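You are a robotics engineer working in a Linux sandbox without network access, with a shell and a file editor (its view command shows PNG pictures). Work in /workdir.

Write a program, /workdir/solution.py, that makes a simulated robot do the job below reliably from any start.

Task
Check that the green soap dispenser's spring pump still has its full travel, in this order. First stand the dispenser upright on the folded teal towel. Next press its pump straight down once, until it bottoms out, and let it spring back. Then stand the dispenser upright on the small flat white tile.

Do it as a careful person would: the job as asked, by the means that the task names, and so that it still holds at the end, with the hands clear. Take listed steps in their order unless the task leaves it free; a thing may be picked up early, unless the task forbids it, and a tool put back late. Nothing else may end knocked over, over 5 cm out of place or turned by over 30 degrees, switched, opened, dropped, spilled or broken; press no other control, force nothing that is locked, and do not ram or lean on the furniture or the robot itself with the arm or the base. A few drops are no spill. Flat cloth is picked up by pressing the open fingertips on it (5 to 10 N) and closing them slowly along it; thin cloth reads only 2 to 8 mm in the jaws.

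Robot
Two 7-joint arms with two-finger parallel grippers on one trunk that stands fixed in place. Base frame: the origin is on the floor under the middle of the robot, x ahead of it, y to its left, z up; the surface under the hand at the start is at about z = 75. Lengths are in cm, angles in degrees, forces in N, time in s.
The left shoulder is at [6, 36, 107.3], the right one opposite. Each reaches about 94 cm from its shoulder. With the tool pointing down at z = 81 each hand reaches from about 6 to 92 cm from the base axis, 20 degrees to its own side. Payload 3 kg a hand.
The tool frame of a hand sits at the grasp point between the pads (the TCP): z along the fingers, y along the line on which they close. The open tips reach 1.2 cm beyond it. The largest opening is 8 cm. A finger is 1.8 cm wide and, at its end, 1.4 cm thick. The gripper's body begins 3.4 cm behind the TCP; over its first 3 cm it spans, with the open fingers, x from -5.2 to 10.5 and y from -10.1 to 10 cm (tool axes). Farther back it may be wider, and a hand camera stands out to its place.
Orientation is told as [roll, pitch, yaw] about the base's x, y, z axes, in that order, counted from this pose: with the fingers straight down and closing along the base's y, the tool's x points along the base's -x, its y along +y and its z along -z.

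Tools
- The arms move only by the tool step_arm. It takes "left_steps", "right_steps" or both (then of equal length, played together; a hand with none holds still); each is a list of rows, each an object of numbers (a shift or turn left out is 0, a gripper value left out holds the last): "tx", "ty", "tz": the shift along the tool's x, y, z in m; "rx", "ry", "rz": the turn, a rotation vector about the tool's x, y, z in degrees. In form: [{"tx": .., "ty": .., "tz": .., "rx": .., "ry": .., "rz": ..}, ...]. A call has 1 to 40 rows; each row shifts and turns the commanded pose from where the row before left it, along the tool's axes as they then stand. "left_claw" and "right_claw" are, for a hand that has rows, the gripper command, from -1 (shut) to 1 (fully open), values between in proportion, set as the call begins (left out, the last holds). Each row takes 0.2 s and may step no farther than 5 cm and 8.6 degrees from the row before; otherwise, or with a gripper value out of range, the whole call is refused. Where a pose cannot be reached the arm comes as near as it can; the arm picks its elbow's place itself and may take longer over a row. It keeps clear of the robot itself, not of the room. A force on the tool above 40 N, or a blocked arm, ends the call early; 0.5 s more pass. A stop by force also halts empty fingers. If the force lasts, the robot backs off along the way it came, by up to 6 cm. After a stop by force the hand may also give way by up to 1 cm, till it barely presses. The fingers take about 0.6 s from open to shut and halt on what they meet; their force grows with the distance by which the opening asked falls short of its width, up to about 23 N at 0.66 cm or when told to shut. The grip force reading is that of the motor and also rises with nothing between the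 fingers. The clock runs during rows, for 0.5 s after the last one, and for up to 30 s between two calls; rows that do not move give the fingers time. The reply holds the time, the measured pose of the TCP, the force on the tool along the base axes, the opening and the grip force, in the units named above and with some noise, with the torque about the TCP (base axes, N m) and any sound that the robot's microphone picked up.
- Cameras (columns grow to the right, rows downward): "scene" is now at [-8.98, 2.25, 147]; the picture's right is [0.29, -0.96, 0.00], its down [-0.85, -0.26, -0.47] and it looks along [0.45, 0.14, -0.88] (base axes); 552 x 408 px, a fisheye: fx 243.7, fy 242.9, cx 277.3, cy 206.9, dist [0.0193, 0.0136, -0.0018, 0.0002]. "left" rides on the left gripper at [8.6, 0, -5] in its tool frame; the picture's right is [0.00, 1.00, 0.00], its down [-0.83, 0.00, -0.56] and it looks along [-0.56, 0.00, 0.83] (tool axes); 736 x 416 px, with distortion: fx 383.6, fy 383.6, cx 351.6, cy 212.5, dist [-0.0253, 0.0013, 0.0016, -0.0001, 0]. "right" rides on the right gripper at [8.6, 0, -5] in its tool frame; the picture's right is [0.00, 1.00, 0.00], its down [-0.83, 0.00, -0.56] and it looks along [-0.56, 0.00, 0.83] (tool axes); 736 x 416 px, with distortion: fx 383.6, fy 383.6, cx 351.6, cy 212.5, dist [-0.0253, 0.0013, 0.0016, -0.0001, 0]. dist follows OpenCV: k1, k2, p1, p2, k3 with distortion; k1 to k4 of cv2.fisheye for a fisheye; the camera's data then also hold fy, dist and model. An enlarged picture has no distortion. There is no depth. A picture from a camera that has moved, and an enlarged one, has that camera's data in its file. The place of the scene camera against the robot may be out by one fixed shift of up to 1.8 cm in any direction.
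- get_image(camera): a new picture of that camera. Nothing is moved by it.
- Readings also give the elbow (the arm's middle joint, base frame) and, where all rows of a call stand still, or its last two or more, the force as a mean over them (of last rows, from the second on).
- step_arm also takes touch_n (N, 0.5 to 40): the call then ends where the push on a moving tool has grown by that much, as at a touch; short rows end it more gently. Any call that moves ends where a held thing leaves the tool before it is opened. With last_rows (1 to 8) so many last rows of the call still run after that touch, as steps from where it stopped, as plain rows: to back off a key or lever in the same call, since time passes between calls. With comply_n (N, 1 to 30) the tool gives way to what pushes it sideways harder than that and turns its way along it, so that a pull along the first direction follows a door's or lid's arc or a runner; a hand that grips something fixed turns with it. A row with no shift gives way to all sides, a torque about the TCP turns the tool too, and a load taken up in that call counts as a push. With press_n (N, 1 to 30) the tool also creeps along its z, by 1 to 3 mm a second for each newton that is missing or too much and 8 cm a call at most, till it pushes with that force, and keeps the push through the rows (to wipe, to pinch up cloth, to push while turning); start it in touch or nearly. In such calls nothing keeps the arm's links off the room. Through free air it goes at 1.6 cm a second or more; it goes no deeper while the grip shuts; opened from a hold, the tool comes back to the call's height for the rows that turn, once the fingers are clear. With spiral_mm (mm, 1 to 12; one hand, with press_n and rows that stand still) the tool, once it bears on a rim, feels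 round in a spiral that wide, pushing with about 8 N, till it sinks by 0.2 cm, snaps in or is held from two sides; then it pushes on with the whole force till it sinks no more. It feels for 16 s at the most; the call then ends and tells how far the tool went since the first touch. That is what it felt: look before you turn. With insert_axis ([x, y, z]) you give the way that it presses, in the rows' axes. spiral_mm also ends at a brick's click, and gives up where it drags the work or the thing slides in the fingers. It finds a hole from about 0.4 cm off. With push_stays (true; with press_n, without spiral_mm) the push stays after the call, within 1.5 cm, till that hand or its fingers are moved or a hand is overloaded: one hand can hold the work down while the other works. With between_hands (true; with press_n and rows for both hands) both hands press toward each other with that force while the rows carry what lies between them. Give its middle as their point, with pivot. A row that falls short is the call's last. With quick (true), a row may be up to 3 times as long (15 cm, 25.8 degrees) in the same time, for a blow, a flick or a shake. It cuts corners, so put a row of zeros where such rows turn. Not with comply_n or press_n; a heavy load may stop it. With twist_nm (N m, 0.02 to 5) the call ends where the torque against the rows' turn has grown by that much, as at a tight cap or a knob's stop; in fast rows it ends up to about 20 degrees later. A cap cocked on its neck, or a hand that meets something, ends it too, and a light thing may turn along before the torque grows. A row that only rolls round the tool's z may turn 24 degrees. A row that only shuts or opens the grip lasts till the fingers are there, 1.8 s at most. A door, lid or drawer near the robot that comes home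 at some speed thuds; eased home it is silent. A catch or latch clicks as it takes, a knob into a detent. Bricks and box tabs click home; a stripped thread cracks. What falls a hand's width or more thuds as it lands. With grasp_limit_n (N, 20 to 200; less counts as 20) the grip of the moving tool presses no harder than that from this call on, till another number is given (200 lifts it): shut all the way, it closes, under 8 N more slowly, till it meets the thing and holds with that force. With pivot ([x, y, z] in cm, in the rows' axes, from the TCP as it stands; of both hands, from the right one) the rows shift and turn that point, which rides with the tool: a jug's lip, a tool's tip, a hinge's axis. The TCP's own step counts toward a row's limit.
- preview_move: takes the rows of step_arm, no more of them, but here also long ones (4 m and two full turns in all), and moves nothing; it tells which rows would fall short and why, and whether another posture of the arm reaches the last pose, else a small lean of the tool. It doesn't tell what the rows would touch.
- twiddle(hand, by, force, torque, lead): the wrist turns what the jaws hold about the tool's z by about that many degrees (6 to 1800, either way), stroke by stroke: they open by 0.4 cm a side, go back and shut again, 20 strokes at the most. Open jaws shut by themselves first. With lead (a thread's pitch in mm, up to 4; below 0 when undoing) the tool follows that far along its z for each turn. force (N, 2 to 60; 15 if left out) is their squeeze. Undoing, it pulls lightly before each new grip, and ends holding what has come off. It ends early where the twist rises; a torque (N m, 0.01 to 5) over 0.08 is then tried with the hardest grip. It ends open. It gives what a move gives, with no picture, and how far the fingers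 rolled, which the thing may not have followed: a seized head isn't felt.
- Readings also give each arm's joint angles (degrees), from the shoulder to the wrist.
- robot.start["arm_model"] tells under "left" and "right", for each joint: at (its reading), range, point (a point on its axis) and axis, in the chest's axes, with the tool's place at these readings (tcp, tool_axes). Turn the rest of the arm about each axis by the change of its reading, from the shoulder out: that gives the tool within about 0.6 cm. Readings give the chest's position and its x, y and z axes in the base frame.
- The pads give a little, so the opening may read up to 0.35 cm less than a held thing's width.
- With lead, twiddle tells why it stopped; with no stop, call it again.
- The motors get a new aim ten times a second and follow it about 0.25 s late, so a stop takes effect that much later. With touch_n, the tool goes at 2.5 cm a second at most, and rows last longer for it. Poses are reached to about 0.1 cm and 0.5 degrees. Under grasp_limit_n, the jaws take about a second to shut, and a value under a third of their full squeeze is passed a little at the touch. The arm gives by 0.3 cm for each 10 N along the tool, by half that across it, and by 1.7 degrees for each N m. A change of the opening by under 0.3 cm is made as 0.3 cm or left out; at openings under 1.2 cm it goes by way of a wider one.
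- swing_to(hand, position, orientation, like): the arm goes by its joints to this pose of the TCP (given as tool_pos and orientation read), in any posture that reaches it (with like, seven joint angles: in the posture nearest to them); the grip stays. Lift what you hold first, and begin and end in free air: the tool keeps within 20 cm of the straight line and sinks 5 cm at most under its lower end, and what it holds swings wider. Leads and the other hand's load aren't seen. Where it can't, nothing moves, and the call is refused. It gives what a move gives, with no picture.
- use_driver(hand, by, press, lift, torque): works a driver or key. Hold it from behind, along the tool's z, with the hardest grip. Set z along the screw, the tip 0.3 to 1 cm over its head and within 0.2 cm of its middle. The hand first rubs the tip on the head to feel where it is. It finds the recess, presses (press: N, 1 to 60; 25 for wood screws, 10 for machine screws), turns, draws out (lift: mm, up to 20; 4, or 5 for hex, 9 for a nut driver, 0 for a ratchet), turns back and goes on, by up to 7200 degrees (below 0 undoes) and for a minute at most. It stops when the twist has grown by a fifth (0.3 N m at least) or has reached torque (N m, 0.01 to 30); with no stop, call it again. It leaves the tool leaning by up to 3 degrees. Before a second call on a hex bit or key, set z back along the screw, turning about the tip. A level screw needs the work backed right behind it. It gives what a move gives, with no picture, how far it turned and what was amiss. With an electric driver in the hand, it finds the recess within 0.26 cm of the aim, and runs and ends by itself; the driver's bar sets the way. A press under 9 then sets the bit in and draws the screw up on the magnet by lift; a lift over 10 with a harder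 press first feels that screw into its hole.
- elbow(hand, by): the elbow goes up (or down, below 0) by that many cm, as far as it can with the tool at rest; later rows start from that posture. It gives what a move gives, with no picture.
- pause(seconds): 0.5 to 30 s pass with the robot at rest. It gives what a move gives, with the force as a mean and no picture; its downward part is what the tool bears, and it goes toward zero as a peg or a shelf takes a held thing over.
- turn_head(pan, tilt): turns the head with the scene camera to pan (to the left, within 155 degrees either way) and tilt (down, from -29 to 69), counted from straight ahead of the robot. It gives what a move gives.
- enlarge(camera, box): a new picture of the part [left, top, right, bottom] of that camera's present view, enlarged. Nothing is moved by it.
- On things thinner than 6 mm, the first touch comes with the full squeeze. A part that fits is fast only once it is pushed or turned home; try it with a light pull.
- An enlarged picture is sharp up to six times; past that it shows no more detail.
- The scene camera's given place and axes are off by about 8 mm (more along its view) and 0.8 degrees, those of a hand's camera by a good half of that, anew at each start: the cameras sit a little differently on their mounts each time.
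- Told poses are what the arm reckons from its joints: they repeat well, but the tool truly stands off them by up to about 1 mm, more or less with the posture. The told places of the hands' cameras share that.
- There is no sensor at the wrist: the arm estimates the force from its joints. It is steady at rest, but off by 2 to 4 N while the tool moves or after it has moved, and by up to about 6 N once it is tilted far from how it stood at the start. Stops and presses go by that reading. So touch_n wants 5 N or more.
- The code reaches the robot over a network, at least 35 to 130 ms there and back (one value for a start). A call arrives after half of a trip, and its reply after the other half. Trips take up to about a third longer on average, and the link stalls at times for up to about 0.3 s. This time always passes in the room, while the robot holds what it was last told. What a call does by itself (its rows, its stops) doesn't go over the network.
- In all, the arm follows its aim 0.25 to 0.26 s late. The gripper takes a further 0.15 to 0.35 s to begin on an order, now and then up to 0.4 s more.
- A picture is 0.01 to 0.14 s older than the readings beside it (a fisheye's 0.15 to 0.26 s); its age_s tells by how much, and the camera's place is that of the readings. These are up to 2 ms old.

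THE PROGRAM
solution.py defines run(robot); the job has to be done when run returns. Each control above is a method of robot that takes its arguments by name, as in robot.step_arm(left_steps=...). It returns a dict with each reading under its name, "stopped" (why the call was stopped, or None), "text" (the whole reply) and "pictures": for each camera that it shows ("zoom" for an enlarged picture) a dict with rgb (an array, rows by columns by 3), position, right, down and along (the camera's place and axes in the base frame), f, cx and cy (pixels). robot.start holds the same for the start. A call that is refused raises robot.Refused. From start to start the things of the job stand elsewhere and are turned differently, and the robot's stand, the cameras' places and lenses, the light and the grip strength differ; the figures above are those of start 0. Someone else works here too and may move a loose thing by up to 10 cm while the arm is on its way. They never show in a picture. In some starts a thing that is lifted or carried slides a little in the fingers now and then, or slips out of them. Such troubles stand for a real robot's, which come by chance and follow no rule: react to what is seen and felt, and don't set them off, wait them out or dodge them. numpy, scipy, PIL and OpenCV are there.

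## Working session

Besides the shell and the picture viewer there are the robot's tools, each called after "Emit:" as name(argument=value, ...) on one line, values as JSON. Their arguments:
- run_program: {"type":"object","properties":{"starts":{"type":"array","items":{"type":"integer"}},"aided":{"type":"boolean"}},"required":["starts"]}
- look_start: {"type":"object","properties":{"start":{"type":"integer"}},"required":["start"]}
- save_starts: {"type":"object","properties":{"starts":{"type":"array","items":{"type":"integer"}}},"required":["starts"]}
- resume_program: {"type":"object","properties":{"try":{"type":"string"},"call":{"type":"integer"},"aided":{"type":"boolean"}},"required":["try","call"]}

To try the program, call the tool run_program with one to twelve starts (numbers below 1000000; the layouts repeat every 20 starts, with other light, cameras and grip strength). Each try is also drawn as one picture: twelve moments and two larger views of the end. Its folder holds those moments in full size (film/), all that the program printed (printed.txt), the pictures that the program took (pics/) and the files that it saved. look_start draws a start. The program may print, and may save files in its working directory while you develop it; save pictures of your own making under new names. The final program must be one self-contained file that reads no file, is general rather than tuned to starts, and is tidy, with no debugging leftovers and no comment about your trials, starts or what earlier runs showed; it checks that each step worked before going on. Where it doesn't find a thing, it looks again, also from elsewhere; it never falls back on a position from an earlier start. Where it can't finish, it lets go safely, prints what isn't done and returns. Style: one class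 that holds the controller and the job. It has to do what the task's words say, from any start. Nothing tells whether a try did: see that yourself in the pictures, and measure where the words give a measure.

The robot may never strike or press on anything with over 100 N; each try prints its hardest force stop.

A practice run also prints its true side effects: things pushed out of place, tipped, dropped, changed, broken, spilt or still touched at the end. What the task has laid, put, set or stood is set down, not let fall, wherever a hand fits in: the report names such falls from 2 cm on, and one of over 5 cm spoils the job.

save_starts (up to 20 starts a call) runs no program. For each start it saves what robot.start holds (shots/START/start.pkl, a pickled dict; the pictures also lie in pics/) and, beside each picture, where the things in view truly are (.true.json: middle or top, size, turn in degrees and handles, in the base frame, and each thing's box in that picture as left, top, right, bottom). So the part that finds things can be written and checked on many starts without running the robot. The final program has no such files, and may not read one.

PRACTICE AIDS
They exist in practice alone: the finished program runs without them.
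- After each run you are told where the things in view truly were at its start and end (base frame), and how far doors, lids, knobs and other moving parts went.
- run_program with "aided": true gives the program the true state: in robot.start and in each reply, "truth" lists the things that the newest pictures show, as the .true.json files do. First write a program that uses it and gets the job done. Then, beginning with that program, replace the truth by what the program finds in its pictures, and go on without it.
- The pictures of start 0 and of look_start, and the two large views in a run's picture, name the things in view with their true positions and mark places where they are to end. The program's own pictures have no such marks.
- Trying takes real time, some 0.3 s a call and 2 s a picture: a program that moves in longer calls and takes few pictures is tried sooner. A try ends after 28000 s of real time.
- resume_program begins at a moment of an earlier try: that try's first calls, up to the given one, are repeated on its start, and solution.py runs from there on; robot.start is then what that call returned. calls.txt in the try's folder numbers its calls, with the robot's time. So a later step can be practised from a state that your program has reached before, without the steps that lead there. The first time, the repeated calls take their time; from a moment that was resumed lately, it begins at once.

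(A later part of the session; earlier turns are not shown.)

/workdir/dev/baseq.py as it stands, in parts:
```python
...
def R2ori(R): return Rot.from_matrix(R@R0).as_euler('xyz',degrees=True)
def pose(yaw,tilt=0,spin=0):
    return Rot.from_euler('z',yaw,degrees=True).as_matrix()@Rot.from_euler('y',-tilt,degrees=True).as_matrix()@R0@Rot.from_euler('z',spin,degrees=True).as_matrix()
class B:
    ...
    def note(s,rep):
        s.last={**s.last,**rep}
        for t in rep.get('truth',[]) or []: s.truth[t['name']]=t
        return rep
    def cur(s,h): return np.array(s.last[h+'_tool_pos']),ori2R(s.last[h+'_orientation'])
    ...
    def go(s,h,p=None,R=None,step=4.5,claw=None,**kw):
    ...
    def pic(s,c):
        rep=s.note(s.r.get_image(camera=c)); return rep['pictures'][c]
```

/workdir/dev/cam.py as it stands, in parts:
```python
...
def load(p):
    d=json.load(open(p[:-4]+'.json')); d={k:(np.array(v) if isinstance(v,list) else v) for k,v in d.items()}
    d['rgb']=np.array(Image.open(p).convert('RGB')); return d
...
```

Emit:
run_program(starts=[20,40,60,26,46,66,28,48,68,22,24,25], aided=true)

```text
start 20: the program ran to its end; ended at 55 s after 34 calls; force stops 0; side effects: none; picture: runs/006_start20/film.png
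truly, at the start (base frame, cm): soap dispenser middle [59.6, 35.9, 81.8], turned -123.0 degrees; folded hand towel middle [53.6, -5.0, 77.7], turned 156.0 degrees; soap dispenser pump middle [60.1, 36.7, 90.8], slid to -0.0 (shut 0.0, open 1.3); swatch tile middle [60.5, -31.8, 75.3], turned 8.0 degrees
truly, at the end (base frame, cm): soap dispenser middle [60.7, -31.9, 82.5], turned -123.0 degrees; folded hand towel middle [53.6, -5.0, 77.7], turned 156.0 degrees; soap dispenser pump middle [61.2, -31.1, 91.4], slid to -0.0 (shut 0.0, open 1.3); swatch tile middle [60.5, -31.8, 75.3], turned 8.0 degrees; stained powder puff middle [88.1, -29.3, 77.9]; powder puff middle [88.2, -30.5, 77.8]; powder puff middle [88.8, -31.2, 77.9]; powder puff middle [88.7, -33.8, 77.7]; powder puff middle [89.0, -32.0, 78.0]; powder puff middle [89.1, -36.3, 77.7]; powder puff middle [89.5, -35.4, 78.0]; powder puff middle [89.3, -34.5, 77.6]; powder puff middle [89.4, -38.4, 77.7]; powder puff middle [90.1, -37.4, 77.8]; powder puff middle [90.0, -40.7, 77.7]; powder puff middle [90.7, -39.7, 77.9]
truly, parts that move: soap dispenser pump slides from 0 (shut) to 13 (open) mm: -0 at the start, -0 to -0 on the way, -0 at the end; powder compact lid turns from 0 (shut) to 125 (open) degrees: 110 at the start, 110 to 110 on the way, 110 at the end; top left desk drawer slides from 0 (shut) to 380 (open) mm: 0 at the start, 0 to 0 on the way, 0 at the end; mirror light button slides from 0 (shut) to 2 (open) mm: -0 at the start, -0 to -0 on the way, -0 at the end; mirror head turns from 0 (shut) to 50 (open) degrees: 0 at the start, 0 to 0 on the way, 0 at the end; sanitiser start button slides from 0 (shut) to 2 (open) mm: -0 at the start, -0 to -0 on the way, -0 at the end

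start 40: the program ran to its end; ended at 18 s after 12 calls; force stops 0; side effects: hand soap tipped; hand soap was dropped, not set down; picture: runs/006_start40/film.png
truly, at the start (base frame, cm): soap dispenser middle [59.6, 35.9, 81.8], turned -123.0 degrees; folded hand towel middle [53.6, -5.0, 77.7], turned 156.0 degrees; soap dispenser pump middle [60.2, 36.7, 90.8], slid to -0.0 (shut 0.0, open 1.3); swatch tile middle [60.5, -31.8, 75.3], turned 8.0 degrees
truly, at the end (base frame, cm): soap dispenser middle [68.6, 30.0, 77.6], turned -126.0 degrees; folded hand towel middle [53.6, -5.0, 77.7], turned 156.0 degrees; soap dispenser pump middle [76.4, 25.5, 77.8], slid to -0.0 (shut 0.0, open 1.3); swatch tile middle [60.5, -31.8, 75.3], turned 8.0 degrees; powder compact lid middle [81.0, 25.6, 79.8], turned to 111.3 degrees (shut 0.0, open 125.0); powder compact middle [75.3, 26.5, 75.6], turned -99.0 degrees; lipstick cap middle [85.0, 46.0, 80.1], turned -89.0 degrees; lid middle [80.5, 56.5, 79.8], turned -70.0 degrees; lipstick middle [85.0, 46.0, 78.3], turned -89.0 degrees; face cream jar middle [80.5, 56.5, 77.5], turned -70.0 degrees
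truly, parts that move: soap dispenser pump slides from 0 (shut) to 13 (open) mm: -0 at the start, -0 to -0 on the way, -0 at the end; powder compact lid turns from 0 (shut) to 125 (open) degrees: 110 at the start, 110 to 111.3 on the way, 111.3 at the end; top left desk drawer slides from 0 (shut) to 380 (open) mm: 0 at the start, 0 to 0 on the way, 0 at the end; mirror light button slides from 0 (shut) to 2 (open) mm: -0 at the start, -0 to -0 on the way, -0 at the end; mirror head turns from 0 (shut) to 50 (open) degrees: 0 at the start, 0 to 0 on the way, 0 at the end; sanitiser start button slides from 0 (shut) to 2 (open) mm: -0 at the start, -0 to -0 on the way, -0 at the end

start 60: the program ran to its end; ended at 50 s after 34 calls; force stops 0; side effects: none; picture: runs/006_start60/film.png
truly, at the start (base frame, cm): soap dispenser middle [59.6, 35.9, 81.8], turned -123.0 degrees; folded hand towel middle [53.6, -5.0, 77.7], turned 156.0 degrees; soap dispenser pump middle [60.2, 36.7, 90.8], slid to -0.0 (shut 0.0, open 1.3); swatch tile middle [60.5, -31.8, 75.3], turned 8.0 degrees
truly, at the end (base frame, cm): soap dispenser middle [60.5, -31.8, 82.5], turned -123.0 degrees; folded hand towel middle [53.6, -5.0, 77.7], turned 156.0 degrees; soap dispenser pump middle [61.0, -30.9, 91.4], slid to -0.0 (shut 0.0, open 1.3); swatch tile middle [60.5, -31.8, 75.3], turned 8.0 degrees; stained powder puff middle [88.1, -29.3, 77.9]; powder puff middle [88.2, -30.5, 77.8]; powder puff middle [88.8, -31.3, 77.9]; powder puff middle [88.7, -33.8, 77.7]; powder puff middle [89.0, -32.1, 78.0]; powder puff middle [89.1, -36.3, 77.7]; powder puff middle [89.5, -35.4, 78.0]; powder puff middle [89.3, -34.6, 77.6]; powder puff middle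 [89.4, -38.4, 77.7]; powder puff middle [90.1, -37.5, 77.8]; powder puff middle [90.0, -40.7, 77.7]; powder puff middle [90.7, -39.8, 77.9]
truly, parts that move: soap dispenser pump slides from 0 (shut) to 13 (open) mm: -0 at the start, -0 to -0 on the way, -0 at the end; powder compact lid turns from 0 (shut) to 125 (open) degrees: 110 at the start, 110 to 110 on the way, 110 at the end; top left desk drawer slides from 0 (shut) to 380 (open) mm: 0 at the start, 0 to 0 on the way, 0 at the end; mirror light button slides from 0 (shut) to 2 (open) mm: -0 at the start, -0 to -0 on the way, -0 at the end; mirror head turns from 0 (shut) to 50 (open) degrees: 0 at the start, 0 to 0 on the way, 0 at the end; sanitiser start button slides from 0 (shut) to 2 (open) mm: -0 at the start, -0 to -0 on the way, -0 at the end

start 26: the program ran to its end; ended at 46 s after 33 calls; force stops 0; side effects: none; picture: runs/006_start26/film.png
truly, at the start (base frame, cm): soap dispenser middle [73.3, 3.1, 81.8], turned 25.0 degrees; folded hand towel middle [65.7, -20.4, 77.7], turned 40.0 degrees; soap dispenser pump middle [72.4, 2.7, 90.8], slid to -0.0 (shut 0.0, open 1.3); swatch tile middle [59.1, -48.1, 75.3], turned 162.0 degrees; powder compact lid middle [80.6, 13.0, 79.9], turned to 110.0 degrees (shut 0.0, open 125.0); powder compact middle [75.0, 13.8, 75.6], turned -98.0 degrees
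truly, at the end (base frame, cm): soap dispenser middle [59.0, -48.1, 82.5], turned 24.0 degrees; folded hand towel middle [65.7, -20.4, 77.7], turned 40.0 degrees; soap dispenser pump middle [58.1, -48.5, 91.4], slid to -0.0 (shut 0.0, open 1.3); swatch tile middle [59.1, -48.1, 75.3], turned 162.0 degrees; powder puff middle [89.4, -43.4, 77.7]; powder puff middle [89.1, -41.3, 77.7]; powder puff middle [90.0, -45.7, 77.7]; powder puff middle [90.1, -49.3, 77.7]; powder puff middle [88.7, -38.8, 77.7]; powder puff middle [89.5, -40.4, 78.0]; powder puff middle [90.1, -50.1, 77.6]; powder puff middle [90.4, -48.3, 77.8]; powder puff middle [90.1, -47.3, 77.5]; powder puff middle [90.1, -42.4, 77.8]; powder puff middle [89.3, -39.5, 77.6]; powder puff middle [90.7, -44.7, 77.9]
truly, parts that move: soap dispenser pump slides from 0 (shut) to 13 (open) mm: -0 at the start, -0 to -0 on the way, -0 at the end; powder compact lid turns from 0 (shut) to 125 (open) degrees: 110 at the start, 110 to 110 on the way, 110 at the end; locking flap turns from 0 (shut) to 100 (open) degrees: -0 at the start, -0 to -0 on the way, -0 at the end

start 46: the program ran to its end; ended at 51 s after 33 calls; force stops 0; side effects: none; picture: runs/006_start46/film.png
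truly, at the start (base frame, cm): soap dispenser middle [73.3, 3.1, 81.8], turned 25.0 degrees; folded hand towel middle [65.7, -20.4, 77.7], turned 40.0 degrees; soap dispenser pump middle [72.4, 2.7, 90.8], slid to -0.0 (shut 0.0, open 1.3); swatch tile middle [59.1, -48.1, 75.3], turned 162.0 degrees; powder compact lid middle [80.6, 13.0, 79.9], turned to 110.0 degrees (shut 0.0, open 125.0); powder compact middle [75.0, 13.8, 75.6], turned -98.0 degrees
truly, at the end (base frame, cm): soap dispenser middle [59.1, -48.0, 82.5], turned 24.0 degrees; folded hand towel middle [65.7, -20.4, 77.7], turned 40.0 degrees; soap dispenser pump middle [58.2, -48.5, 91.4], slid to -0.0 (shut 0.0, open 1.3); swatch tile middle [59.1, -48.1, 75.3], turned 162.0 degrees; powder puff middle [89.4, -43.4, 77.7]; powder puff middle [89.1, -41.3, 77.7]; powder puff middle [90.0, -45.7, 77.7]; powder puff middle [90.1, -49.3, 77.7]; powder puff middle [88.7, -38.8, 77.7]; powder puff middle [89.5, -40.4, 78.0]; powder puff middle [90.1, -50.1, 77.6]; powder puff middle [90.4, -48.3, 77.8]; powder puff middle [90.0, -47.3, 77.5]; powder puff middle [90.1, -42.5, 77.8]; powder puff middle [89.3, -39.6, 77.6]; powder puff middle [90.6, -44.8, 77.9]
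truly, parts that move: soap dispenser pump slides from 0 (shut) to 13 (open) mm: -0 at the start, -0 to -0 on the way, -0 at the end; powder compact lid turns from 0 (shut) to 125 (open) degrees: 110 at the start, 110 to 110 on the way, 110 at the end; locking flap turns from 0 (shut) to 100 (open) degrees: -0 at the start, -0 to -0 on the way, -0 at the end

start 66: the program ran to its end; ended at 53 s after 33 calls; force stops 0; side effects: none; picture: runs/006_start66/film.png
truly, at the start (base frame, cm): soap dispenser middle [73.3, 3.1, 81.8], turned 25.0 degrees; folded hand towel middle [65.7, -20.4, 77.7], turned 40.0 degrees; soap dispenser pump middle [72.4, 2.7, 90.8], slid to -0.0 (shut 0.0, open 1.3); swatch tile middle [59.1, -48.1, 75.3], turned 162.0 degrees
truly, at the end (base frame, cm): soap dispenser middle [59.1, -48.0, 82.5], turned 20.0 degrees; folded hand towel middle [65.7, -20.4, 77.7], turned 40.0 degrees; soap dispenser pump middle [58.1, -48.3, 91.4], slid to -0.0 (shut 0.0, open 1.3); swatch tile middle [59.1, -48.1, 75.3], turned 162.0 degrees; powder puff middle [89.4, -43.4, 77.7]; powder puff middle [89.1, -41.3, 77.7]; powder puff middle [90.0, -45.7, 77.7]; powder puff middle [90.1, -49.3, 77.7]; powder puff middle [88.7, -38.8, 77.7]; powder puff middle [89.5, -40.4, 78.0]; powder puff middle [90.1, -50.1, 77.6]; powder puff middle [90.4, -48.3, 77.8]; powder puff middle [90.1, -47.3, 77.5]; powder puff middle [90.1, -42.4, 77.8]; powder puff middle [89.3, -39.5, 77.6]; powder puff middle [90.7, -44.7, 77.9]
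truly, parts that move: soap dispenser pump slides from 0 (shut) to 13 (open) mm: -0 at the start, -0 to -0 on the way, -0 at the end; powder compact lid turns from 0 (shut) to 125 (open) degrees: 110 at the start, 110 to 110 on the way, 110 at the end; locking flap turns from 0 (shut) to 100 (open) degrees: -0 at the start, -0 to -0 on the way, -0 at the end

start 28: the program ran to its end; ended at 49 s after 32 calls; force stops 0; side effects: none; picture: runs/006_start28/film.png
truly, at the start (base frame, cm): soap dispenser middle [66.9, 8.2, 81.8], turned -73.0 degrees; folded hand towel middle [57.4, -15.7, 77.7], turned 7.0 degrees; soap dispenser pump middle [66.6, 9.1, 90.8], slid to -0.0 (shut 0.0, open 1.3); swatch tile middle [53.6, -41.4, 75.3], turned 31.0 degrees; powder compact lid middle [80.6, 19.6, 79.9], turned to 110.0 degrees (shut 0.0, open 125.0)
truly, at the end (base frame, cm): soap dispenser middle [53.6, -41.4, 82.5], turned -71.0 degrees; folded hand towel middle [57.4, -15.7, 77.7], turned 7.0 degrees; soap dispenser pump middle [53.3, -40.4, 91.4], slid to -0.0 (shut 0.0, open 1.3); swatch tile middle [53.6, -41.4, 75.3], turned 31.0 degrees
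truly, parts that move: soap dispenser pump slides from 0 (shut) to 13 (open) mm: -0 at the start, -0 to -0 on the way, -0 at the end; powder compact lid turns from 0 (shut) to 125 (open) degrees: 110 at the start, 110 to 110 on the way, 110 at the end; locking flap turns from 0 (shut) to 100 (open) degrees: -0 at the start, -0 to -0 on the way, -0 at the end

start 48: the program ran to its end; ended at 49 s after 32 calls; force stops 0; side effects: none; picture: runs/006_start48/film.png
truly, at the start (base frame, cm): soap dispenser middle [66.9, 8.2, 81.8], turned -73.0 degrees; folded hand towel middle [57.4, -15.7, 77.7], turned 7.0 degrees; soap dispenser pump middle [66.6, 9.1, 90.8], slid to -0.0 (shut 0.0, open 1.3); swatch tile middle [53.6, -41.4, 75.3], turned 31.0 degrees; powder compact lid middle [80.6, 19.6, 79.9], turned to 110.0 degrees (shut 0.0, open 125.0); powder compact middle [75.0, 20.4, 75.6], turned -98.0 degrees
truly, at the end (base frame, cm): soap dispenser middle [53.6, -41.4, 82.5], turned -73.0 degrees; folded hand towel middle [57.4, -15.7, 77.7], turned 7.0 degrees; soap dispenser pump middle [53.3, -40.5, 91.4], slid to -0.0 (shut 0.0, open 1.3); swatch tile middle [53.6, -41.4, 75.3], turned 31.0 degrees
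truly, parts that move: soap dispenser pump slides from 0 (shut) to 13 (open) mm: -0 at the start, -0 to -0 on the way, -0 at the end; powder compact lid turns from 0 (shut) to 125 (open) degrees: 110 at the start, 110 to 110 on the way, 110 at the end; locking flap turns from 0 (shut) to 100 (open) degrees: -0 at the start, -0 to -0 on the way, -0 at the end

start 68: the program ran to its end; ended at 45 s after 32 calls; force stops 0; side effects: none; picture: runs/006_start68/film.png
truly, at the start (base frame, cm): soap dispenser middle [66.9, 8.2, 81.8], turned -73.0 degrees; folded hand towel middle [57.4, -15.7, 77.7], turned 7.0 degrees; soap dispenser pump middle [66.6, 9.1, 90.8], slid to -0.0 (shut 0.0, open 1.3); swatch tile middle [53.6, -41.4, 75.3], turned 31.0 degrees
truly, at the end (base frame, cm): soap dispenser middle [53.5, -41.4, 82.5], turned -73.0 degrees; folded hand towel middle [57.4, -15.7, 77.7], turned 7.0 degrees; soap dispenser pump middle [53.2, -40.5, 91.4], slid to -0.0 (shut 0.0, open 1.3); swatch tile middle [53.6, -41.4, 75.3], turned 31.0 degrees
truly, parts that move: soap dispenser pump slides from 0 (shut) to 13 (open) mm: -0 at the start, -0 to -0 on the way, -0 at the end; powder compact lid turns from 0 (shut) to 125 (open) degrees: 110 at the start, 110 to 110 on the way, 110 at the end; locking flap turns from 0 (shut) to 100 (open) degrees: -0 at the start, -0 to -0 on the way, -0 at the end

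start 22: the program ran to its end; ended at 43 s after 34 calls; force stops 0; side effects: none; picture: runs/006_start22/film.png
truly, at the start (base frame, cm): soap dispenser middle [60.3, 44.2, 81.8], turned 15.0 degrees; folded hand towel middle [64.3, 7.8, 77.7], turned -62.0 degrees; soap dispenser pump middle [59.4, 43.9, 90.8], slid to -0.0 (shut 0.0, open 1.3); swatch tile middle [45.5, -20.0, 75.3], turned 27.0 degrees
truly, at the end (base frame, cm): soap dispenser middle [45.3, -20.1, 82.5], turned 15.0 degrees; folded hand towel middle [64.3, 7.8, 77.7], turned -62.0 degrees; soap dispenser pump middle [44.4, -20.3, 91.4], slid to -0.0 (shut 0.0, open 1.3); swatch tile middle [45.5, -20.0, 75.3], turned 27.0 degrees
truly, parts that move: soap dispenser pump slides from 0 (shut) to 13 (open) mm: -0 at the start, -0 to -0 on the way, -0 at the end; powder compact lid turns from 0 (shut) to 125 (open) degrees: 110 at the start, 110 to 110 on the way, 110 at the end; sanitiser start button slides from 0 (shut) to 2 (open) mm: -0 at the start, -0 to -0 on the way, -0 at the end; top left desk drawer slides from 0 (shut) to 380 (open) mm: 0 at the start, 0 to 0 on the way, 0 at the end; mirror head turns from 0 (shut) to 50 (open) degrees: 0 at the start, 0 to 0 on the way, 0 at the end; mirror light button slides from 0 (shut) to 2 (open) mm: -0 at the start, -0 to -0 on the way, -0 at the end

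start 24: the program ran to its end; ended at 49 s after 33 calls; force stops 0; side effects: none; picture: runs/006_start24/film.png
truly, at the start (base frame, cm): soap dispenser middle [47.0, 0.7, 81.8], turned -110.0 degrees; folded hand towel middle [65.1, -20.6, 77.7], turned 108.0 degrees; soap dispenser pump middle [47.3, 1.6, 90.8], slid to -0.0 (shut 0.0, open 1.3); swatch tile middle [45.1, -55.0, 75.3], turned 8.0 degrees
truly, at the end (base frame, cm): soap dispenser middle [45.2, -55.0, 82.5], turned -110.0 degrees; folded hand towel middle [65.1, -20.6, 77.7], turned 108.0 degrees; soap dispenser pump middle [45.5, -54.1, 91.4], slid to -0.0 (shut 0.0, open 1.3); swatch tile middle [45.1, -55.0, 75.3], turned 8.0 degrees
truly, parts that move: soap dispenser pump slides from 0 (shut) to 13 (open) mm: -0 at the start, -0 to -0 on the way, -0 at the end; powder compact lid turns from 0 (shut) to 125 (open) degrees: 110 at the start, 110 to 110 on the way, 110 at the end; locking flap turns from 0 (shut) to 100 (open) degrees: -0 at the start, -0 to -0 on the way, -0 at the end

start 25: the program ran to its end; ended at 31 s after 22 calls; force stops 0; side effects: hand soap tipped; hand soap was dropped, not set down; picture: runs/006_start25/film.png
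truly, at the start (base frame, cm): soap dispenser middle [68.5, 30.9, 81.8], turned 141.0 degrees; folded hand towel middle [65.9, -0.7, 77.7], turned 12.0 degrees; soap dispenser pump middle [69.3, 30.3, 90.8], slid to -0.0 (shut 0.0, open 1.3); swatch tile middle [49.6, -38.7, 75.3], turned -50.0 degrees; lipstick cap middle [85.0, 41.0, 80.1], turned -89.0 degrees; powder compact lid middle [86.2, 26.2, 79.9], turned to 110.0 degrees (shut 0.0, open 125.0); powder compact middle [80.6, 27.0, 75.6], turned -98.0 degrees; lid middle [80.5, 51.5, 79.8], turned -70.0 degrees
truly, at the end (base frame, cm): soap dispenser middle [64.5, 21.1, 77.4], turned 168.0 degrees; folded hand towel middle [65.9, -0.7, 77.7], turned 12.0 degrees; soap dispenser pump middle [63.5, 12.1, 77.3], slid to -0.0 (shut 0.0, open 1.3); swatch tile middle [49.6, -38.7, 75.3], turned -50.0 degrees; powder compact lid middle [86.2, 26.2, 79.9], turned to 110.0 degrees (shut 0.0, open 125.0); lipstick cap middle [85.0, 41.0, 80.1], turned -89.0 degrees; powder compact middle [80.6, 27.0, 75.6], turned -98.0 degrees; lipstick middle [85.0, 41.0, 78.3], turned -89.0 degrees; lid middle [80.5, 51.5, 79.8], turned -70.0 degrees; mirror head middle [103.2, 38.0, 96.0], turned to 0.0 degrees (shut 0.0, open 50.0); face cream jar middle [80.5, 51.5, 77.5], turned -70.0 degrees; mirror light button middle [98.0, 38.0, 76.8], slid to -0.0 (shut 0.0, open 0.2); rinsing dish middle [72.5, 63.0, 77.3], turned -90.0 degrees
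truly, parts that move: soap dispenser pump slides from 0 (shut) to 13 (open) mm: -0 at the start, -0 to -0 on the way, -0 at the end; powder compact lid turns from 0 (shut) to 125 (open) degrees: 110 at the start, 110 to 110 on the way, 110 at the end; mirror head turns from 0 (shut) to 50 (open) degrees: 0 at the start, 0 to 0 on the way, 0 at the end; mirror light button slides from 0 (shut) to 2 (open) mm: -0 at the start, -0 to -0 on the way, -0 at the end; sanitiser start button slides from 0 (shut) to 2 (open) mm: -0 at the start, -0 to -0 on the way, -0 at the end; top left desk drawer slides from 0 (shut) to 380 (open) mm: 0 at the start, 0 to 0 on the way, 0 at the end
```

```bash
cd /workdir; python3 dev/slip.py 006
```

```text
20 | g36; ok t0; | g36; ok t0
22 | g33; ok t0; | g33; ok t0
24 | g35; ok t0; | g35; ok t0
25 | g21; lift+1.3s dz-7.2 t0 dy0 w0.0; LOST->tilt0 z81.9; | g21; lift+1.7s dz-12.5 t90 dy27 w0.0; LOST->tilt90 z77.4
26 | g36; ok t0; | g36; ok t0
28 | g44; ok t0; | g43; lift+1.0s dz-0.2 t0 dy4 w2.99; ok t0
40 | g26; lift+1.5s dz-4.2 t2 dy0 w2.1; LOST->tilt89 z77.6
46 | g21; ok t0; | g21; ok t0
48 | g39; ok t0; | g39; ok t0
60 | g43; ok t0; | g43; ok t0
66 | g35; ok t0; | g36; ok t0
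68 | g20; ok t0; | g20; ok t0
```

```bash
cd /workdir; cat > dev/kin.py <<'E'
import numpy as np
from scipy.spatial.transform import Rotation as Rot
class Arm:
    def __init__(s,m,chest):
        s.at=np.radians(m['at']); s.lim=np.radians(m['range']); s.pt=np.array(m['point'])+chest; s.ax=np.array(m['axis']); s.ax/=np.linalg.norm(s.ax,axis=1)[:,None]
        s.tcp=np.array(m['tcp'])+chest; s.R=Rot.from_matrix(np.array(m['tool_axes']).T).as_matrix()
    def fk(s,q):
        n=len(q); R=np.tile(np.eye(3),(n,1,1)); t=np.zeros((n,3)); P=[];A=[]
        for j in range(7):
            P.append(R@s.pt[j]+t); A.append(R@s.ax[j])
            R=R@Rot.from_rotvec(np.outer(q[:,j]-s.at[j],s.ax[j])).as_matrix()
            t=P[-1]-R@s.pt[j]
        return R@s.tcp+t,R@s.R,np.stack(P,1),np.stack(A,1)
    def ik(s,p,R,q,it=40):
        q=q.copy(); mid=s.lim.mean(1); half=(s.lim[:,1]-s.lim[:,0])/2
        for k in range(it):
            p0,R0,P,A=s.fk(q)
            e=np.hstack([(p-p0)/30,Rot.from_matrix(R@R0.transpose(0,2,1)).as_rotvec()])
            e*=np.minimum(1,0.4/(np.linalg.norm(e,axis=1)+1e-9))[:,None]
            J=np.concatenate([np.cross(A,p0[:,None]-P)/30,A],2).transpose(0,2,1)
            Ji=J.transpose(0,2,1)@np.linalg.inv(J@J.transpose(0,2,1)+2e-3*np.eye(6))
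            z=-0.3*((q-mid)/half)**5-0.05*q*np.array([0,0,1,0,0,0,0]) if k<it-6 else 0*q
            q=q+z+(Ji@(e-(J@z[...,None])[...,0])[...,None])[...,0]
            q=np.clip(q,s.lim[:,0],s.lim[:,1])
        p0,R0,P,A=s.fk(q)
        err=np.linalg.norm(p-p0,axis=1)+30*Rot.from_matrix(R@R0.transpose(0,2,1)).magnitude()
        return q,err,np.degrees(np.minimum(q-s.lim[:,0],s.lim[:,1]-q)).min(1),P
E
cat > /tmp/t.py <<'E'
import sys,pickle; sys.path.insert(0,'dev')
from kin import *; from base import pose
s=pickle.load(open('shots/0/start.pkl','rb'))
for h,sy in (('right',-36),('left',36)):
  a=Arm(s['arm_model'][h],np.array(s['chest position']))
  for tilt,spin in ((0,0),(45,0),(45,180),(60,0))[:4 if h=='right' else 1]:
    print(h,'tilt',tilt,'spin',spin,' az -180..165')
    for r in (35,42,50,58,66,72,78,84,88,91):
        azs=np.arange(-180,180,15); n=len(azs)
        p=np.tile([6+r,sy,89.],(n,1)); R=np.array([pose(z,tilt,spin) for z in azs])
        best=np.full(n,-1.)
        for q7 in (-170,-45,80):
            q0=np.tile(np.radians([0,20,0,110,0,60,q7]),(n,1))
            q,err,m,P=a.ik(p,R,q0,60)
            best=np.maximum(best,np.where((err<0.3)&(P[:,3,2]>100),m,-1))
        print(r,''.join(' .' if b<0 else '%2d'%min(9,b//3) for b in best))
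E
python3 /tmp/t.py
```

```text
right tilt 0 spin 0  az -180..165
35  3 3 5 4 5 3 3 2 2 2 2 2 2 2 2 2 2 2 2 2 2 2 2 2
42  7 4 0 . 0 4 7 7 7 7 7 7 7 7 7 7 7 7 7 7 7 7 7 7
50  9 7 7 8 7 7 9 9 9 9 9 9 9 9 9 9 9 9 9 9 9 9 9 9
58  9 9 9 6 9 9 9 9 9 9 9 9 9 9 9 9 9 9 9 9 9 9 9 9
66  9 9 8 4 8 9 9 9 9 9 9 9 9 9 9 9 9 9 9 9 9 9 9 9
72  9 9 6 3 6 9 9 9 9 9 9 9 9 9 9 9 9 9 9 9 9 9 9 9
78  9 8 4 0 4 8 9 9 9 9 9 9 9 9 9 9 9 9 9 9 9 9 9 9
84  . . . . . . . . . . . . . . . . . . . . . . . .
88  . . . . . . . . . . . . . . . . . . . . . . . .
91  . . . . . . . . . . . . . . . . . . . . . . . .
right tilt 45 spin 0  az -180..165
35  9 8 6 5 2 0 . . 0 . 3 3 1 2 2 2 2 4 6 8 9 9 9 9
42  9 9 8 6 7 9 . . . . . 3 3 5 6 6 6 8 9 9 9 9 9 9
50  9 9 9 6 6 9 9 9 . . 2 7 8 7 9 9 9 9 9 9 9 9 9 9
58  9 9 7 5 4 7 9 9 9 9 8 7 9 9 9 9 9 9 9 9 9 9 9 9
66  . . . 1 2 6 9 9 9 9 8 5 9 9 9 9 9 9 9 9 9 9 . .
72  . . . . . 4 8 9 9 9 9 6 9 9 9 9 9 9 9 9 . . . .
78  . . . . . . 6 9 9 9 9 9 9 9 9 9 9 9 9 . . . . .
84  . . . . . . . . 9 9 9 9 9 9 9 9 9 . . . . . . .
88  . . . . . . . . . 9 9 9 9 9 9 9 . . . . . . . .
91  . . . . . . . . . . 5 8 8 8 5 . . . . . . . . .
right tilt 45 spin 180  az -180..165
35  9 9 9 9 9 8 6 4 2 2 2 2 2 2 2 2 2 4 6 8 9 9 9 9
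42  9 9 9 9 9 9 9 8 6 5 6 5 . 5 7 5 6 8 9 9 9 9 9 9
50  9 9 9 9 9 9 9 9 9 9 9 7 7 9 9 9 9 9 9 9 9 9 9 9
58  9 9 9 9 9 9 9 9 9 9 9 9 9 9 9 9 9 9 9 9 9 9 9 9
66  . . . 9 9 9 9 9 9 9 9 9 9 9 9 9 9 9 9 9 9 9 . .
72  . . . . . 9 9 9 9 9 9 9 9 9 9 9 9 9 9 9 . . . .
78  . . . . . . 9 9 9 9 9 9 9 9 9 9 9 9 9 . . . . .
84  . . . . . . . . 9 9 9 9 9 9 7 9 9 . . . . . . .
88  . . . . . . . . . 9 9 9 9 8 4 6 . . . . . . . .
91  . . . . . . . . . . 5 8 8 6 . . . . . . . . . .
right tilt 60 spin 0  az -180..165
35  9 9 9 7 5 6 2 1 1 2 0 0 . 0 0 2 3 5 7 9 9 9 9 9
42  9 9 9 8 5 6 7 0 0 5 3 3 . 3 4 5 7 9 9 9 9 9 9 9
50  9 9 9 7 4 6 7 7 8 7 2 3 0 3 9 9 9 9 9 9 9 9 9 9
58  9 8 6 4 3 5 7 7 9 9 7 3 1 4 9 9 9 9 9 9 9 9 9 9
66  . . . . 1 4 6 7 7 8 9 4 2 6 9 9 9 9 9 9 9 . . .
72  . . . . . 2 5 8 7 8 7 5 3 8 9 9 9 9 9 9 . . . .
78  . . . . . . 4 7 8 8 8 6 5 9 9 9 9 9 7 . . . . .
84  . . . . . . . . 8 8 8 5 9 9 9 9 9 . . . . . . .
88  . . . . . . . . . 9 8 8 9 9 9 9 . . . . . . . .
91  . . . . . . . . . . 7 7 7 8 8 . . . . . . . . .
left tilt 0 spin 0  az -180..165
35  3 2 2 2 2 2 2 2 2 2 2 2 2 2 2 2 2 2 3 3 5 4 5 3
42  7 7 7 7 7 7 7 7 7 7 7 7 7 7 7 7 7 7 7 4 0 . 0 4
50  9 9 9 9 9 9 9 9 9 9 9 9 9 9 9 9 9 9 9 7 7 8 7 7
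58  9 9 9 9 9 9 9 9 9 9 9 9 9 9 9 9 9 9 9 9 9 6 9 9
66  9 9 9 9 9 9 9 9 9 9 9 9 9 9 9 9 9 9 9 9 8 4 8 9
72  9 9 9 9 9 9 9 9 9 9 9 9 9 9 9 9 9 9 9 9 6 3 6 9
78  9 9 9 9 9 9 9 9 9 9 9 9 9 9 9 9 9 9 9 8 4 0 4 8
84  . . . . . . . . . . . . . . . . . . . . . . . .
88  . . . . . . . . . . . . . . . . . . . . . . . .
91  . . . . . . . . . . . . . . . . . . . . . . . .
```

```bash
cd /workdir; cat > dev/h3.py <<'E'
def run(robot):
    b=B(robot)
    T=b.truth; L=[]
    b.note(robot.turn_head(pan=0,tilt=45)); b.pic('scene')
    SH={'left':np.array([6,36.]),'right':np.array([6,-36.])}
    arms={h:Arm(robot.start['arm_model'][h],np.array(robot.start['chest position'])) for h in SH}
    def C(n): return np.array(T[n]['centre'])
    D,TW,TI='soap dispenser','folded hand towel','swatch tile'
    def st(tag,h):
        r=b.last
        L.append(dict(tag=tag,t=r['t'],rel=C(D)-r[h+'_tool_pos'],tilt=T[D]['tilt'],yaw=T[D]['yaw'],w=r[h+'_width'],g=r[h+'_grip_force'],d=C(D),tw=C(TW),ti=C(TI),stop=r['stopped'],F=r[h+'_contact_force'],text=r['text'],hy=0,pump=T['soap dispenser pump']['now']))
        pickle.dump(L,open('log.pkl','wb'))
    h='left'
    b.go('right',[40,-55,118],pose(0))
    def cycle(speed):
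        d=C(D); ny=T[D]['yaw']+180; best=None
        for al in ((0,) if TILT==0 else (0,15,-15,30,-30,45,-45)):
          for spin in (180,0):
            R=pose(ny+al,TILT,spin); u=np.array([np.cos(np.radians(ny+al)),np.sin(np.radians(ny+al)),0])
            g=np.array([d[0],d[1],75+Z0])+u*U0
            q0=np.radians([[0,20,0,110,0,60,q7] for q7 in (-170,-45,80)])
            q,err,m,P=arms[h].ik(np.tile(g+[0,0,5],(3,1)),np.tile(R,(3,1,1)),q0,60)
            for k in range(3):
                sc=min(m[k],20)-abs(al)*0.2+spin*.02
                if err[k]<.3 and P[k,3,2]>100 and (best is None or sc>best[0]): best=(sc,R,g,q[k])
        if best is None: print('none'); return False
        _,R,g,q=best
        b.go(h,b.cur(h)[0]*[1,1,0]+[0,0,110],claw=0.6)
        b.note(robot.swing_to(hand=h,position=list(g+[0,0,14]-R[:,2]*3),orientation=list(R2ori(R)),like=list(np.degrees(q))))
        b.go(h,g-R[:,2]*6,R); st('above2',h)
        b.go(h,g,R,step=2); b.go(h,g,R);st('at',h)
        b.go(h,claw=CLAW); st('grip',h)
        def lost():
            if b.last[h+'_width']<2.8 or b.last[h+'_grip_force']<5:
                st('lost',h); b.note(robot.pause(seconds=2)); st('lost',h); b.go(h,claw=0.6); b.go(h,b.cur(h)[0]+[0,0,10]); st('after',h); return True
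        b.go(h,g+[0,0,7.5],R,step=speed); st('lift',h)
        if lost(): return True
        for dx in (-8,-16,-8,0):
            b.go(h,g+[dx*.7,0,7.5],R,step=2); st('carry',h)
            if lost(): return True
        b.go(h,g+[0,0,2],R); st('low',h)
        if lost(): return True
        b.go(h,g-[0,0,.5],R,step=0.3,touch_n=6); st('down',h)
        b.go(h,claw=0.6); st('open',h)
        b.go(h,g-R[:,2]*6,R); st('up',h)
        return True
    for k in range(3):
        if T[D]['tilt']>20 or not cycle(1.5): return
E
(cat dev/baseq.py dev/kin.py; echo "TILT=0;Z0=13.4;U0=0;CLAW=-0.41"; cat dev/h3.py) > solution.py
```

```text
(no output)
```

Emit:
run_program(starts=[0,2,6,8,25,40], aided=true)

```text
start 0: the program ran to its end; ended at 67 s after 48 calls; force stops 0; side effects: none; picture: runs/007_start0/film.png
truly, at the start (base frame, cm): soap dispenser middle [59.6, 35.9, 81.8], turned -123.0 degrees; folded hand towel middle [53.6, -5.0, 77.7], turned 156.0 degrees; soap dispenser pump middle [60.2, 36.7, 90.8], slid to -0.0 (shut 0.0, open 1.3); swatch tile middle [60.5, -31.8, 75.3], turned 8.0 degrees
truly, at the end (base frame, cm): soap dispenser middle [59.5, 36.0, 81.9], turned -123.0 degrees; folded hand towel middle [53.6, -5.0, 77.7], turned 156.0 degrees; soap dispenser pump middle [60.0, 36.8, 90.8], slid to -0.0 (shut 0.0, open 1.3); swatch tile middle [60.5, -31.8, 75.3], turned 8.0 degrees; powder compact middle [75.0, 26.7, 75.6], turned -98.0 degrees; powder compact lid middle [80.6, 25.9, 79.9], turned to 110.0 degrees (shut 0.0, open 125.0); lipstick cap middle [85.0, 46.0, 80.1], turned -89.0 degrees; lipstick middle [85.0, 46.0, 78.3], turned -89.0 degrees; lid middle [80.5, 56.5, 79.8], turned -70.0 degrees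; face cream jar middle [80.5, 56.5, 77.5], turned -70.0 degrees; rinsing dish middle [72.5, 68.0, 77.3], turned -90.0 degrees; top left desk drawer middle [59.0, 61.9, 62.8], slid to 0.0 (shut 0.0, open 38.0); mirror light button middle [98.0, 43.0, 76.8], slid to -0.0 (shut 0.0, open 0.2); mirror head middle [103.2, 43.0, 96.0], turned to 0.0 degrees (shut 0.0, open 50.0); sanitiser start button middle [89.8, 64.8, 78.0], slid to -0.0 (shut 0.0, open 0.2)
truly, parts that move: soap dispenser pump slides from 0 (shut) to 13 (open) mm: -0 at the start, -0 to -0 on the way, -0 at the end; powder compact lid turns from 0 (shut) to 125 (open) degrees: 110 at the start, 110 to 110 on the way, 110 at the end; top left desk drawer slides from 0 (shut) to 380 (open) mm: 0 at the start, 0 to 0 on the way, 0 at the end; mirror light button slides from 0 (shut) to 2 (open) mm: -0 at the start, -0 to -0 on the way, -0 at the end; mirror head turns from 0 (shut) to 50 (open) degrees: 0 at the start, 0 to 0 on the way, 0 at the end; sanitiser start button slides from 0 (shut) to 2 (open) mm: -0 at the start, -0 to -0 on the way, -0 at the end

start 2: the program ran to its end; ended at 58 s after 38 calls; force stops 0; side effects: none; picture: runs/007_start2/film.png
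truly, at the start (base frame, cm): soap dispenser middle [60.3, 44.2, 81.8], turned 15.0 degrees; folded hand towel middle [64.3, 7.8, 77.7], turned -62.0 degrees; soap dispenser pump middle [59.4, 43.9, 90.8], slid to -0.0 (shut 0.0, open 1.3); swatch tile middle [45.5, -20.0, 75.3], turned 27.0 degrees
truly, at the end (base frame, cm): soap dispenser middle [60.0, 44.4, 81.9], turned 15.0 degrees; folded hand towel middle [64.3, 7.8, 77.7], turned -62.0 degrees; soap dispenser pump middle [59.1, 44.1, 90.8], slid to -0.0 (shut 0.0, open 1.3); swatch tile middle [45.5, -20.0, 75.3], turned 27.0 degrees; lid middle [80.5, 51.5, 79.8], turned -70.0 degrees; powder compact middle [75.0, 34.1, 75.6], turned -98.0 degrees; powder compact lid middle [80.6, 33.3, 79.9], turned to 110.0 degrees (shut 0.0, open 125.0); lipstick cap middle [85.0, 41.0, 80.1], turned -89.0 degrees; face cream jar middle [80.5, 51.5, 77.5], turned -70.0 degrees; rinsing dish middle [72.5, 63.0, 77.3], turned -90.0 degrees; lipstick middle [85.0, 41.0, 78.3], turned -89.0 degrees; lid middle [75.0, 73.5, 87.7], turned -78.0 degrees; micellar water bottle middle [75.0, 73.5, 81.6], turned -78.0 degrees; sanitiser start button middle [89.8, 59.8, 78.0], slid to -0.0 (shut 0.0, open 0.2); top left desk drawer middle [59.0, 56.9, 62.8], slid to 0.0 (shut 0.0, open 38.0); mirror head middle [103.2, 38.0, 96.0], turned to 0.0 degrees (shut 0.0, open 50.0)
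truly, parts that move: soap dispenser pump slides from 0 (shut) to 13 (open) mm: -0 at the start, -0 to -0 on the way, -0 at the end; powder compact lid turns from 0 (shut) to 125 (open) degrees: 110 at the start, 110 to 110 on the way, 110 at the end; sanitiser start button slides from 0 (shut) to 2 (open) mm: -0 at the start, -0 to -0 on the way, -0 at the end; mirror head turns from 0 (shut) to 50 (open) degrees: 0 at the start, 0 to 0 on the way, 0 at the end; top left desk drawer slides from 0 (shut) to 380 (open) mm: 0 at the start, 0 to 0 on the way, 0 at the end; mirror light button slides from 0 (shut) to 2 (open) mm: -0 at the start, -0 to -0 on the way, -0 at the end

start 6: the program ran to its end; ended at 54 s after 38 calls; force stops 0; side effects: hand soap tipped; picture: runs/007_start6/film.png
truly, at the start (base frame, cm): soap dispenser middle [73.3, 3.1, 81.8], turned 25.0 degrees; folded hand towel middle [65.7, -20.4, 77.7], turned 40.0 degrees; soap dispenser pump middle [72.4, 2.7, 90.8], slid to -0.0 (shut 0.0, open 1.3); swatch tile middle [59.1, -48.1, 75.3], turned 162.0 degrees; powder compact lid middle [80.6, 13.0, 79.9], turned to 110.0 degrees (shut 0.0, open 125.0); powder compact middle [75.0, 13.8, 75.6], turned -98.0 degrees
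truly, at the end (base frame, cm): soap dispenser middle [68.4, 12.2, 77.4], turned 25.0 degrees; folded hand towel middle [65.7, -20.4, 77.7], turned 40.0 degrees; soap dispenser pump middle [63.6, 19.9, 77.3], slid to -0.0 (shut 0.0, open 1.3); swatch tile middle [59.1, -48.1, 75.3], turned 162.0 degrees; powder compact lid middle [83.3, 14.6, 79.8], turned to 111.1 degrees (shut 0.0, open 125.0); powder compact middle [77.6, 15.6, 75.6], turned -100.0 degrees; locking flap middle [101.3, -21.8, 89.3], turned to -0.0 degrees (shut 0.0, open 100.0); oval makeup sponge middle [105.4, -18.6, 85.5]; tub lid middle [107.8, -21.8, 90.4], turned -90.0 degrees
truly, parts that move: soap dispenser pump slides from 0 (shut) to 13 (open) mm: -0 at the start, -0 to -0 on the way, -0 at the end; powder compact lid turns from 0 (shut) to 125 (open) degrees: 110 at the start, 110 to 111.1 on the way, 111.1 at the end; locking flap turns from 0 (shut) to 100 (open) degrees: -0 at the start, -0 to -0 on the way, -0 at the end

start 8: the program ran to its end; ended at 57 s after 41 calls; force stops 0; side effects: none; picture: runs/007_start8/film.png
truly, at the start (base frame, cm): soap dispenser middle [66.9, 8.2, 81.8], turned -73.0 degrees; folded hand towel middle [57.4, -15.7, 77.7], turned 7.0 degrees; soap dispenser pump middle [66.6, 9.1, 90.8], slid to -0.0 (shut 0.0, open 1.3); swatch tile middle [53.6, -41.4, 75.3], turned 31.0 degrees; powder compact lid middle [80.6, 19.6, 79.9], turned to 110.0 degrees (shut 0.0, open 125.0); powder compact middle [75.0, 20.4, 75.6], turned -98.0 degrees
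truly, at the end (base frame, cm): soap dispenser middle [61.2, 7.9, 81.9], turned -72.0 degrees; folded hand towel middle [57.4, -15.7, 77.7], turned 7.0 degrees; soap dispenser pump middle [60.9, 8.9, 90.8], slid to -0.0 (shut 0.0, open 1.3); swatch tile middle [53.6, -41.4, 75.3], turned 31.0 degrees; powder compact middle [75.0, 20.4, 75.6], turned -98.0 degrees; powder compact lid middle [80.6, 19.6, 79.9], turned to 110.0 degrees (shut 0.0, open 125.0)
truly, parts that move: soap dispenser pump slides from 0 (shut) to 13 (open) mm: -0 at the start, -0 to -0 on the way, -0 at the end; powder compact lid turns from 0 (shut) to 125 (open) degrees: 110 at the start, 110 to 110 on the way, 110 at the end; locking flap turns from 0 (shut) to 100 (open) degrees: -0 at the start, -0 to -0 on the way, -0 at the end

start 25: the program ran to its end; ended at 69 s after 48 calls; force stops 0; side effects: none; picture: runs/007_start25/film.png
truly, at the start (base frame, cm): soap dispenser middle [68.5, 30.9, 81.8], turned 141.0 degrees; folded hand towel middle [65.9, -0.7, 77.7], turned 12.0 degrees; soap dispenser pump middle [69.3, 30.3, 90.8], slid to -0.0 (shut 0.0, open 1.3); swatch tile middle [49.6, -38.7, 75.3], turned -50.0 degrees; lipstick cap middle [85.0, 41.0, 80.1], turned -89.0 degrees; powder compact lid middle [86.2, 26.2, 79.9], turned to 110.0 degrees (shut 0.0, open 125.0); powder compact middle [80.6, 27.0, 75.6], turned -98.0 degrees; lid middle [80.5, 51.5, 79.8], turned -70.0 degrees
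truly, at the end (base frame, cm): soap dispenser middle [68.5, 30.9, 81.9], turned 137.0 degrees; folded hand towel middle [65.9, -0.7, 77.7], turned 12.0 degrees; soap dispenser pump middle [69.3, 30.2, 90.8], slid to -0.0 (shut 0.0, open 1.3); swatch tile middle [49.6, -38.7, 75.3], turned -50.0 degrees; powder compact middle [80.6, 27.0, 75.6], turned -98.0 degrees; powder compact lid middle [86.2, 26.2, 79.9], turned to 110.0 degrees (shut 0.0, open 125.0); lipstick cap middle [85.0, 41.0, 80.1], turned -89.0 degrees; lipstick middle [85.0, 41.0, 78.3], turned -89.0 degrees; lid middle [80.5, 51.5, 79.8], turned -70.0 degrees; face cream jar middle [80.5, 51.5, 77.5], turned -70.0 degrees; mirror light button middle [98.0, 38.0, 76.8], slid to -0.0 (shut 0.0, open 0.2); mirror head middle [103.2, 38.0, 96.0], turned to 0.0 degrees (shut 0.0, open 50.0); rinsing dish middle [72.5, 63.0, 77.3], turned -90.0 degrees; lighted mirror middle [102.0, 38.0, 85.8], turned -90.0 degrees; sanitiser start button middle [89.8, 59.8, 78.0], slid to -0.0 (shut 0.0, open 0.2); top left desk drawer middle [59.0, 56.9, 62.8], slid to 0.0 (shut 0.0, open 38.0)
truly, parts that move: soap dispenser pump slides from 0 (shut) to 13 (open) mm: -0 at the start, -0 to -0 on the way, -0 at the end; powder compact lid turns from 0 (shut) to 125 (open) degrees: 110 at the start, 110 to 110 on the way, 110 at the end; mirror head turns from 0 (shut) to 50 (open) degrees: 0 at the start, 0 to 0 on the way, 0 at the end; mirror light button slides from 0 (shut) to 2 (open) mm: -0 at the start, -0 to -0 on the way, -0 at the end; sanitiser start button slides from 0 (shut) to 2 (open) mm: -0 at the start, -0 to -0 on the way, -0 at the end; top left desk drawer slides from 0 (shut) to 380 (open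) mm: 0 at the start, 0 to 0 on the way, 0 at the end

start 40: the program ran to its end; ended at 65 s after 48 calls; force stops 0; side effects: none; picture: runs/007_start40/film.png
truly, at the start (base frame, cm): soap dispenser middle [59.6, 35.9, 81.8], turned -123.0 degrees; folded hand towel middle [53.6, -5.0, 77.7], turned 156.0 degrees; soap dispenser pump middle [60.2, 36.7, 90.8], slid to -0.0 (shut 0.0, open 1.3); swatch tile middle [60.5, -31.8, 75.3], turned 8.0 degrees
truly, at the end (base frame, cm): soap dispenser middle [59.6, 35.7, 81.9], turned -128.0 degrees; folded hand towel middle [53.6, -5.0, 77.7], turned 156.0 degrees; soap dispenser pump middle [60.2, 36.5, 90.8], slid to -0.0 (shut 0.0, open 1.3); swatch tile middle [60.5, -31.8, 75.3], turned 8.0 degrees; powder compact middle [75.0, 26.7, 75.6], turned -98.0 degrees; powder compact lid middle [80.6, 25.9, 79.9], turned to 110.0 degrees (shut 0.0, open 125.0); lipstick cap middle [85.0, 46.0, 80.1], turned -89.0 degrees; lipstick middle [85.0, 46.0, 78.3], turned -89.0 degrees; lid middle [80.5, 56.5, 79.8], turned -70.0 degrees; face cream jar middle [80.5, 56.5, 77.5], turned -70.0 degrees; rinsing dish middle [72.5, 68.0, 77.3], turned -90.0 degrees; top left desk drawer middle [59.0, 61.9, 62.8], slid to 0.0 (shut 0.0, open 38.0); mirror light button middle [98.0, 43.0, 76.8], slid to -0.0 (shut 0.0, open 0.2); mirror head middle [103.2, 43.0, 96.0], turned to 0.0 degrees (shut 0.0, open 50.0); sanitiser start button middle [89.8, 64.8, 78.0], slid to -0.0 (shut 0.0, open 0.2)
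truly, parts that move: soap dispenser pump slides from 0 (shut) to 13 (open) mm: -0 at the start, -0 to -0 on the way, -0 at the end; powder compact lid turns from 0 (shut) to 125 (open) degrees: 110 at the start, 110 to 110 on the way, 110 at the end; top left desk drawer slides from 0 (shut) to 380 (open) mm: 0 at the start, 0 to 0 on the way, 0 at the end; mirror light button slides from 0 (shut) to 2 (open) mm: -0 at the start, -0 to -0 on the way, -0 at the end; mirror head turns from 0 (shut) to 50 (open) degrees: 0 at the start, 0 to 0 on the way, 0 at the end; sanitiser start button slides from 0 (shut) to 2 (open) mm: -0 at the start, -0 to -0 on the way, -0 at the end
```

```bash
cd /workdir; python3 dev/slip.py 007; (cat dev/baseq.py dev/kin.py; echo "TILT=47;Z0=12.75;U0=-0.3;CLAW=-0.41"; cat dev/h3.py) > solution.py
```

```text
0 | g23; ok t0; | g23; ok t0; | g22; ok t0
2 | g36; ok t0; | g36; lift+1.3s dz-4.7 t0 dy0 w2.22; LOST->tilt0 z81.9; | g36; lift+1.3s dz-4.5 t0 dy0 w2.22; LOST->tilt0 z81.9
6 | g26; lift+1.7s dz-7.4 t0 dy3 w2.4; LOST->tilt0 z81.9; | g26; ok t0; | g26; lift+1.7s dz-11.6 t98 dy-3 w2.27; LOST->tilt90 z77.4
8 | g32; carry+5.6s dz-7.6 t0 dy0 w2.03; LOST->tilt0 z81.9; | g33; lift+1.8s dz-7.5 t0 dy0 w2.41; LOST->tilt0 z81.9; | g32; ok t0
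25 | g21; ok t0; | g20; ok t0; | g21; carry+5.3s dz-0.5 t0 dy-5 w2.99; ok t0
40 | g25; ok t0; | g24; carry+5.2s dz-0.8 t0 dy-4 w2.96; ok t0; | g25; ok t0
```

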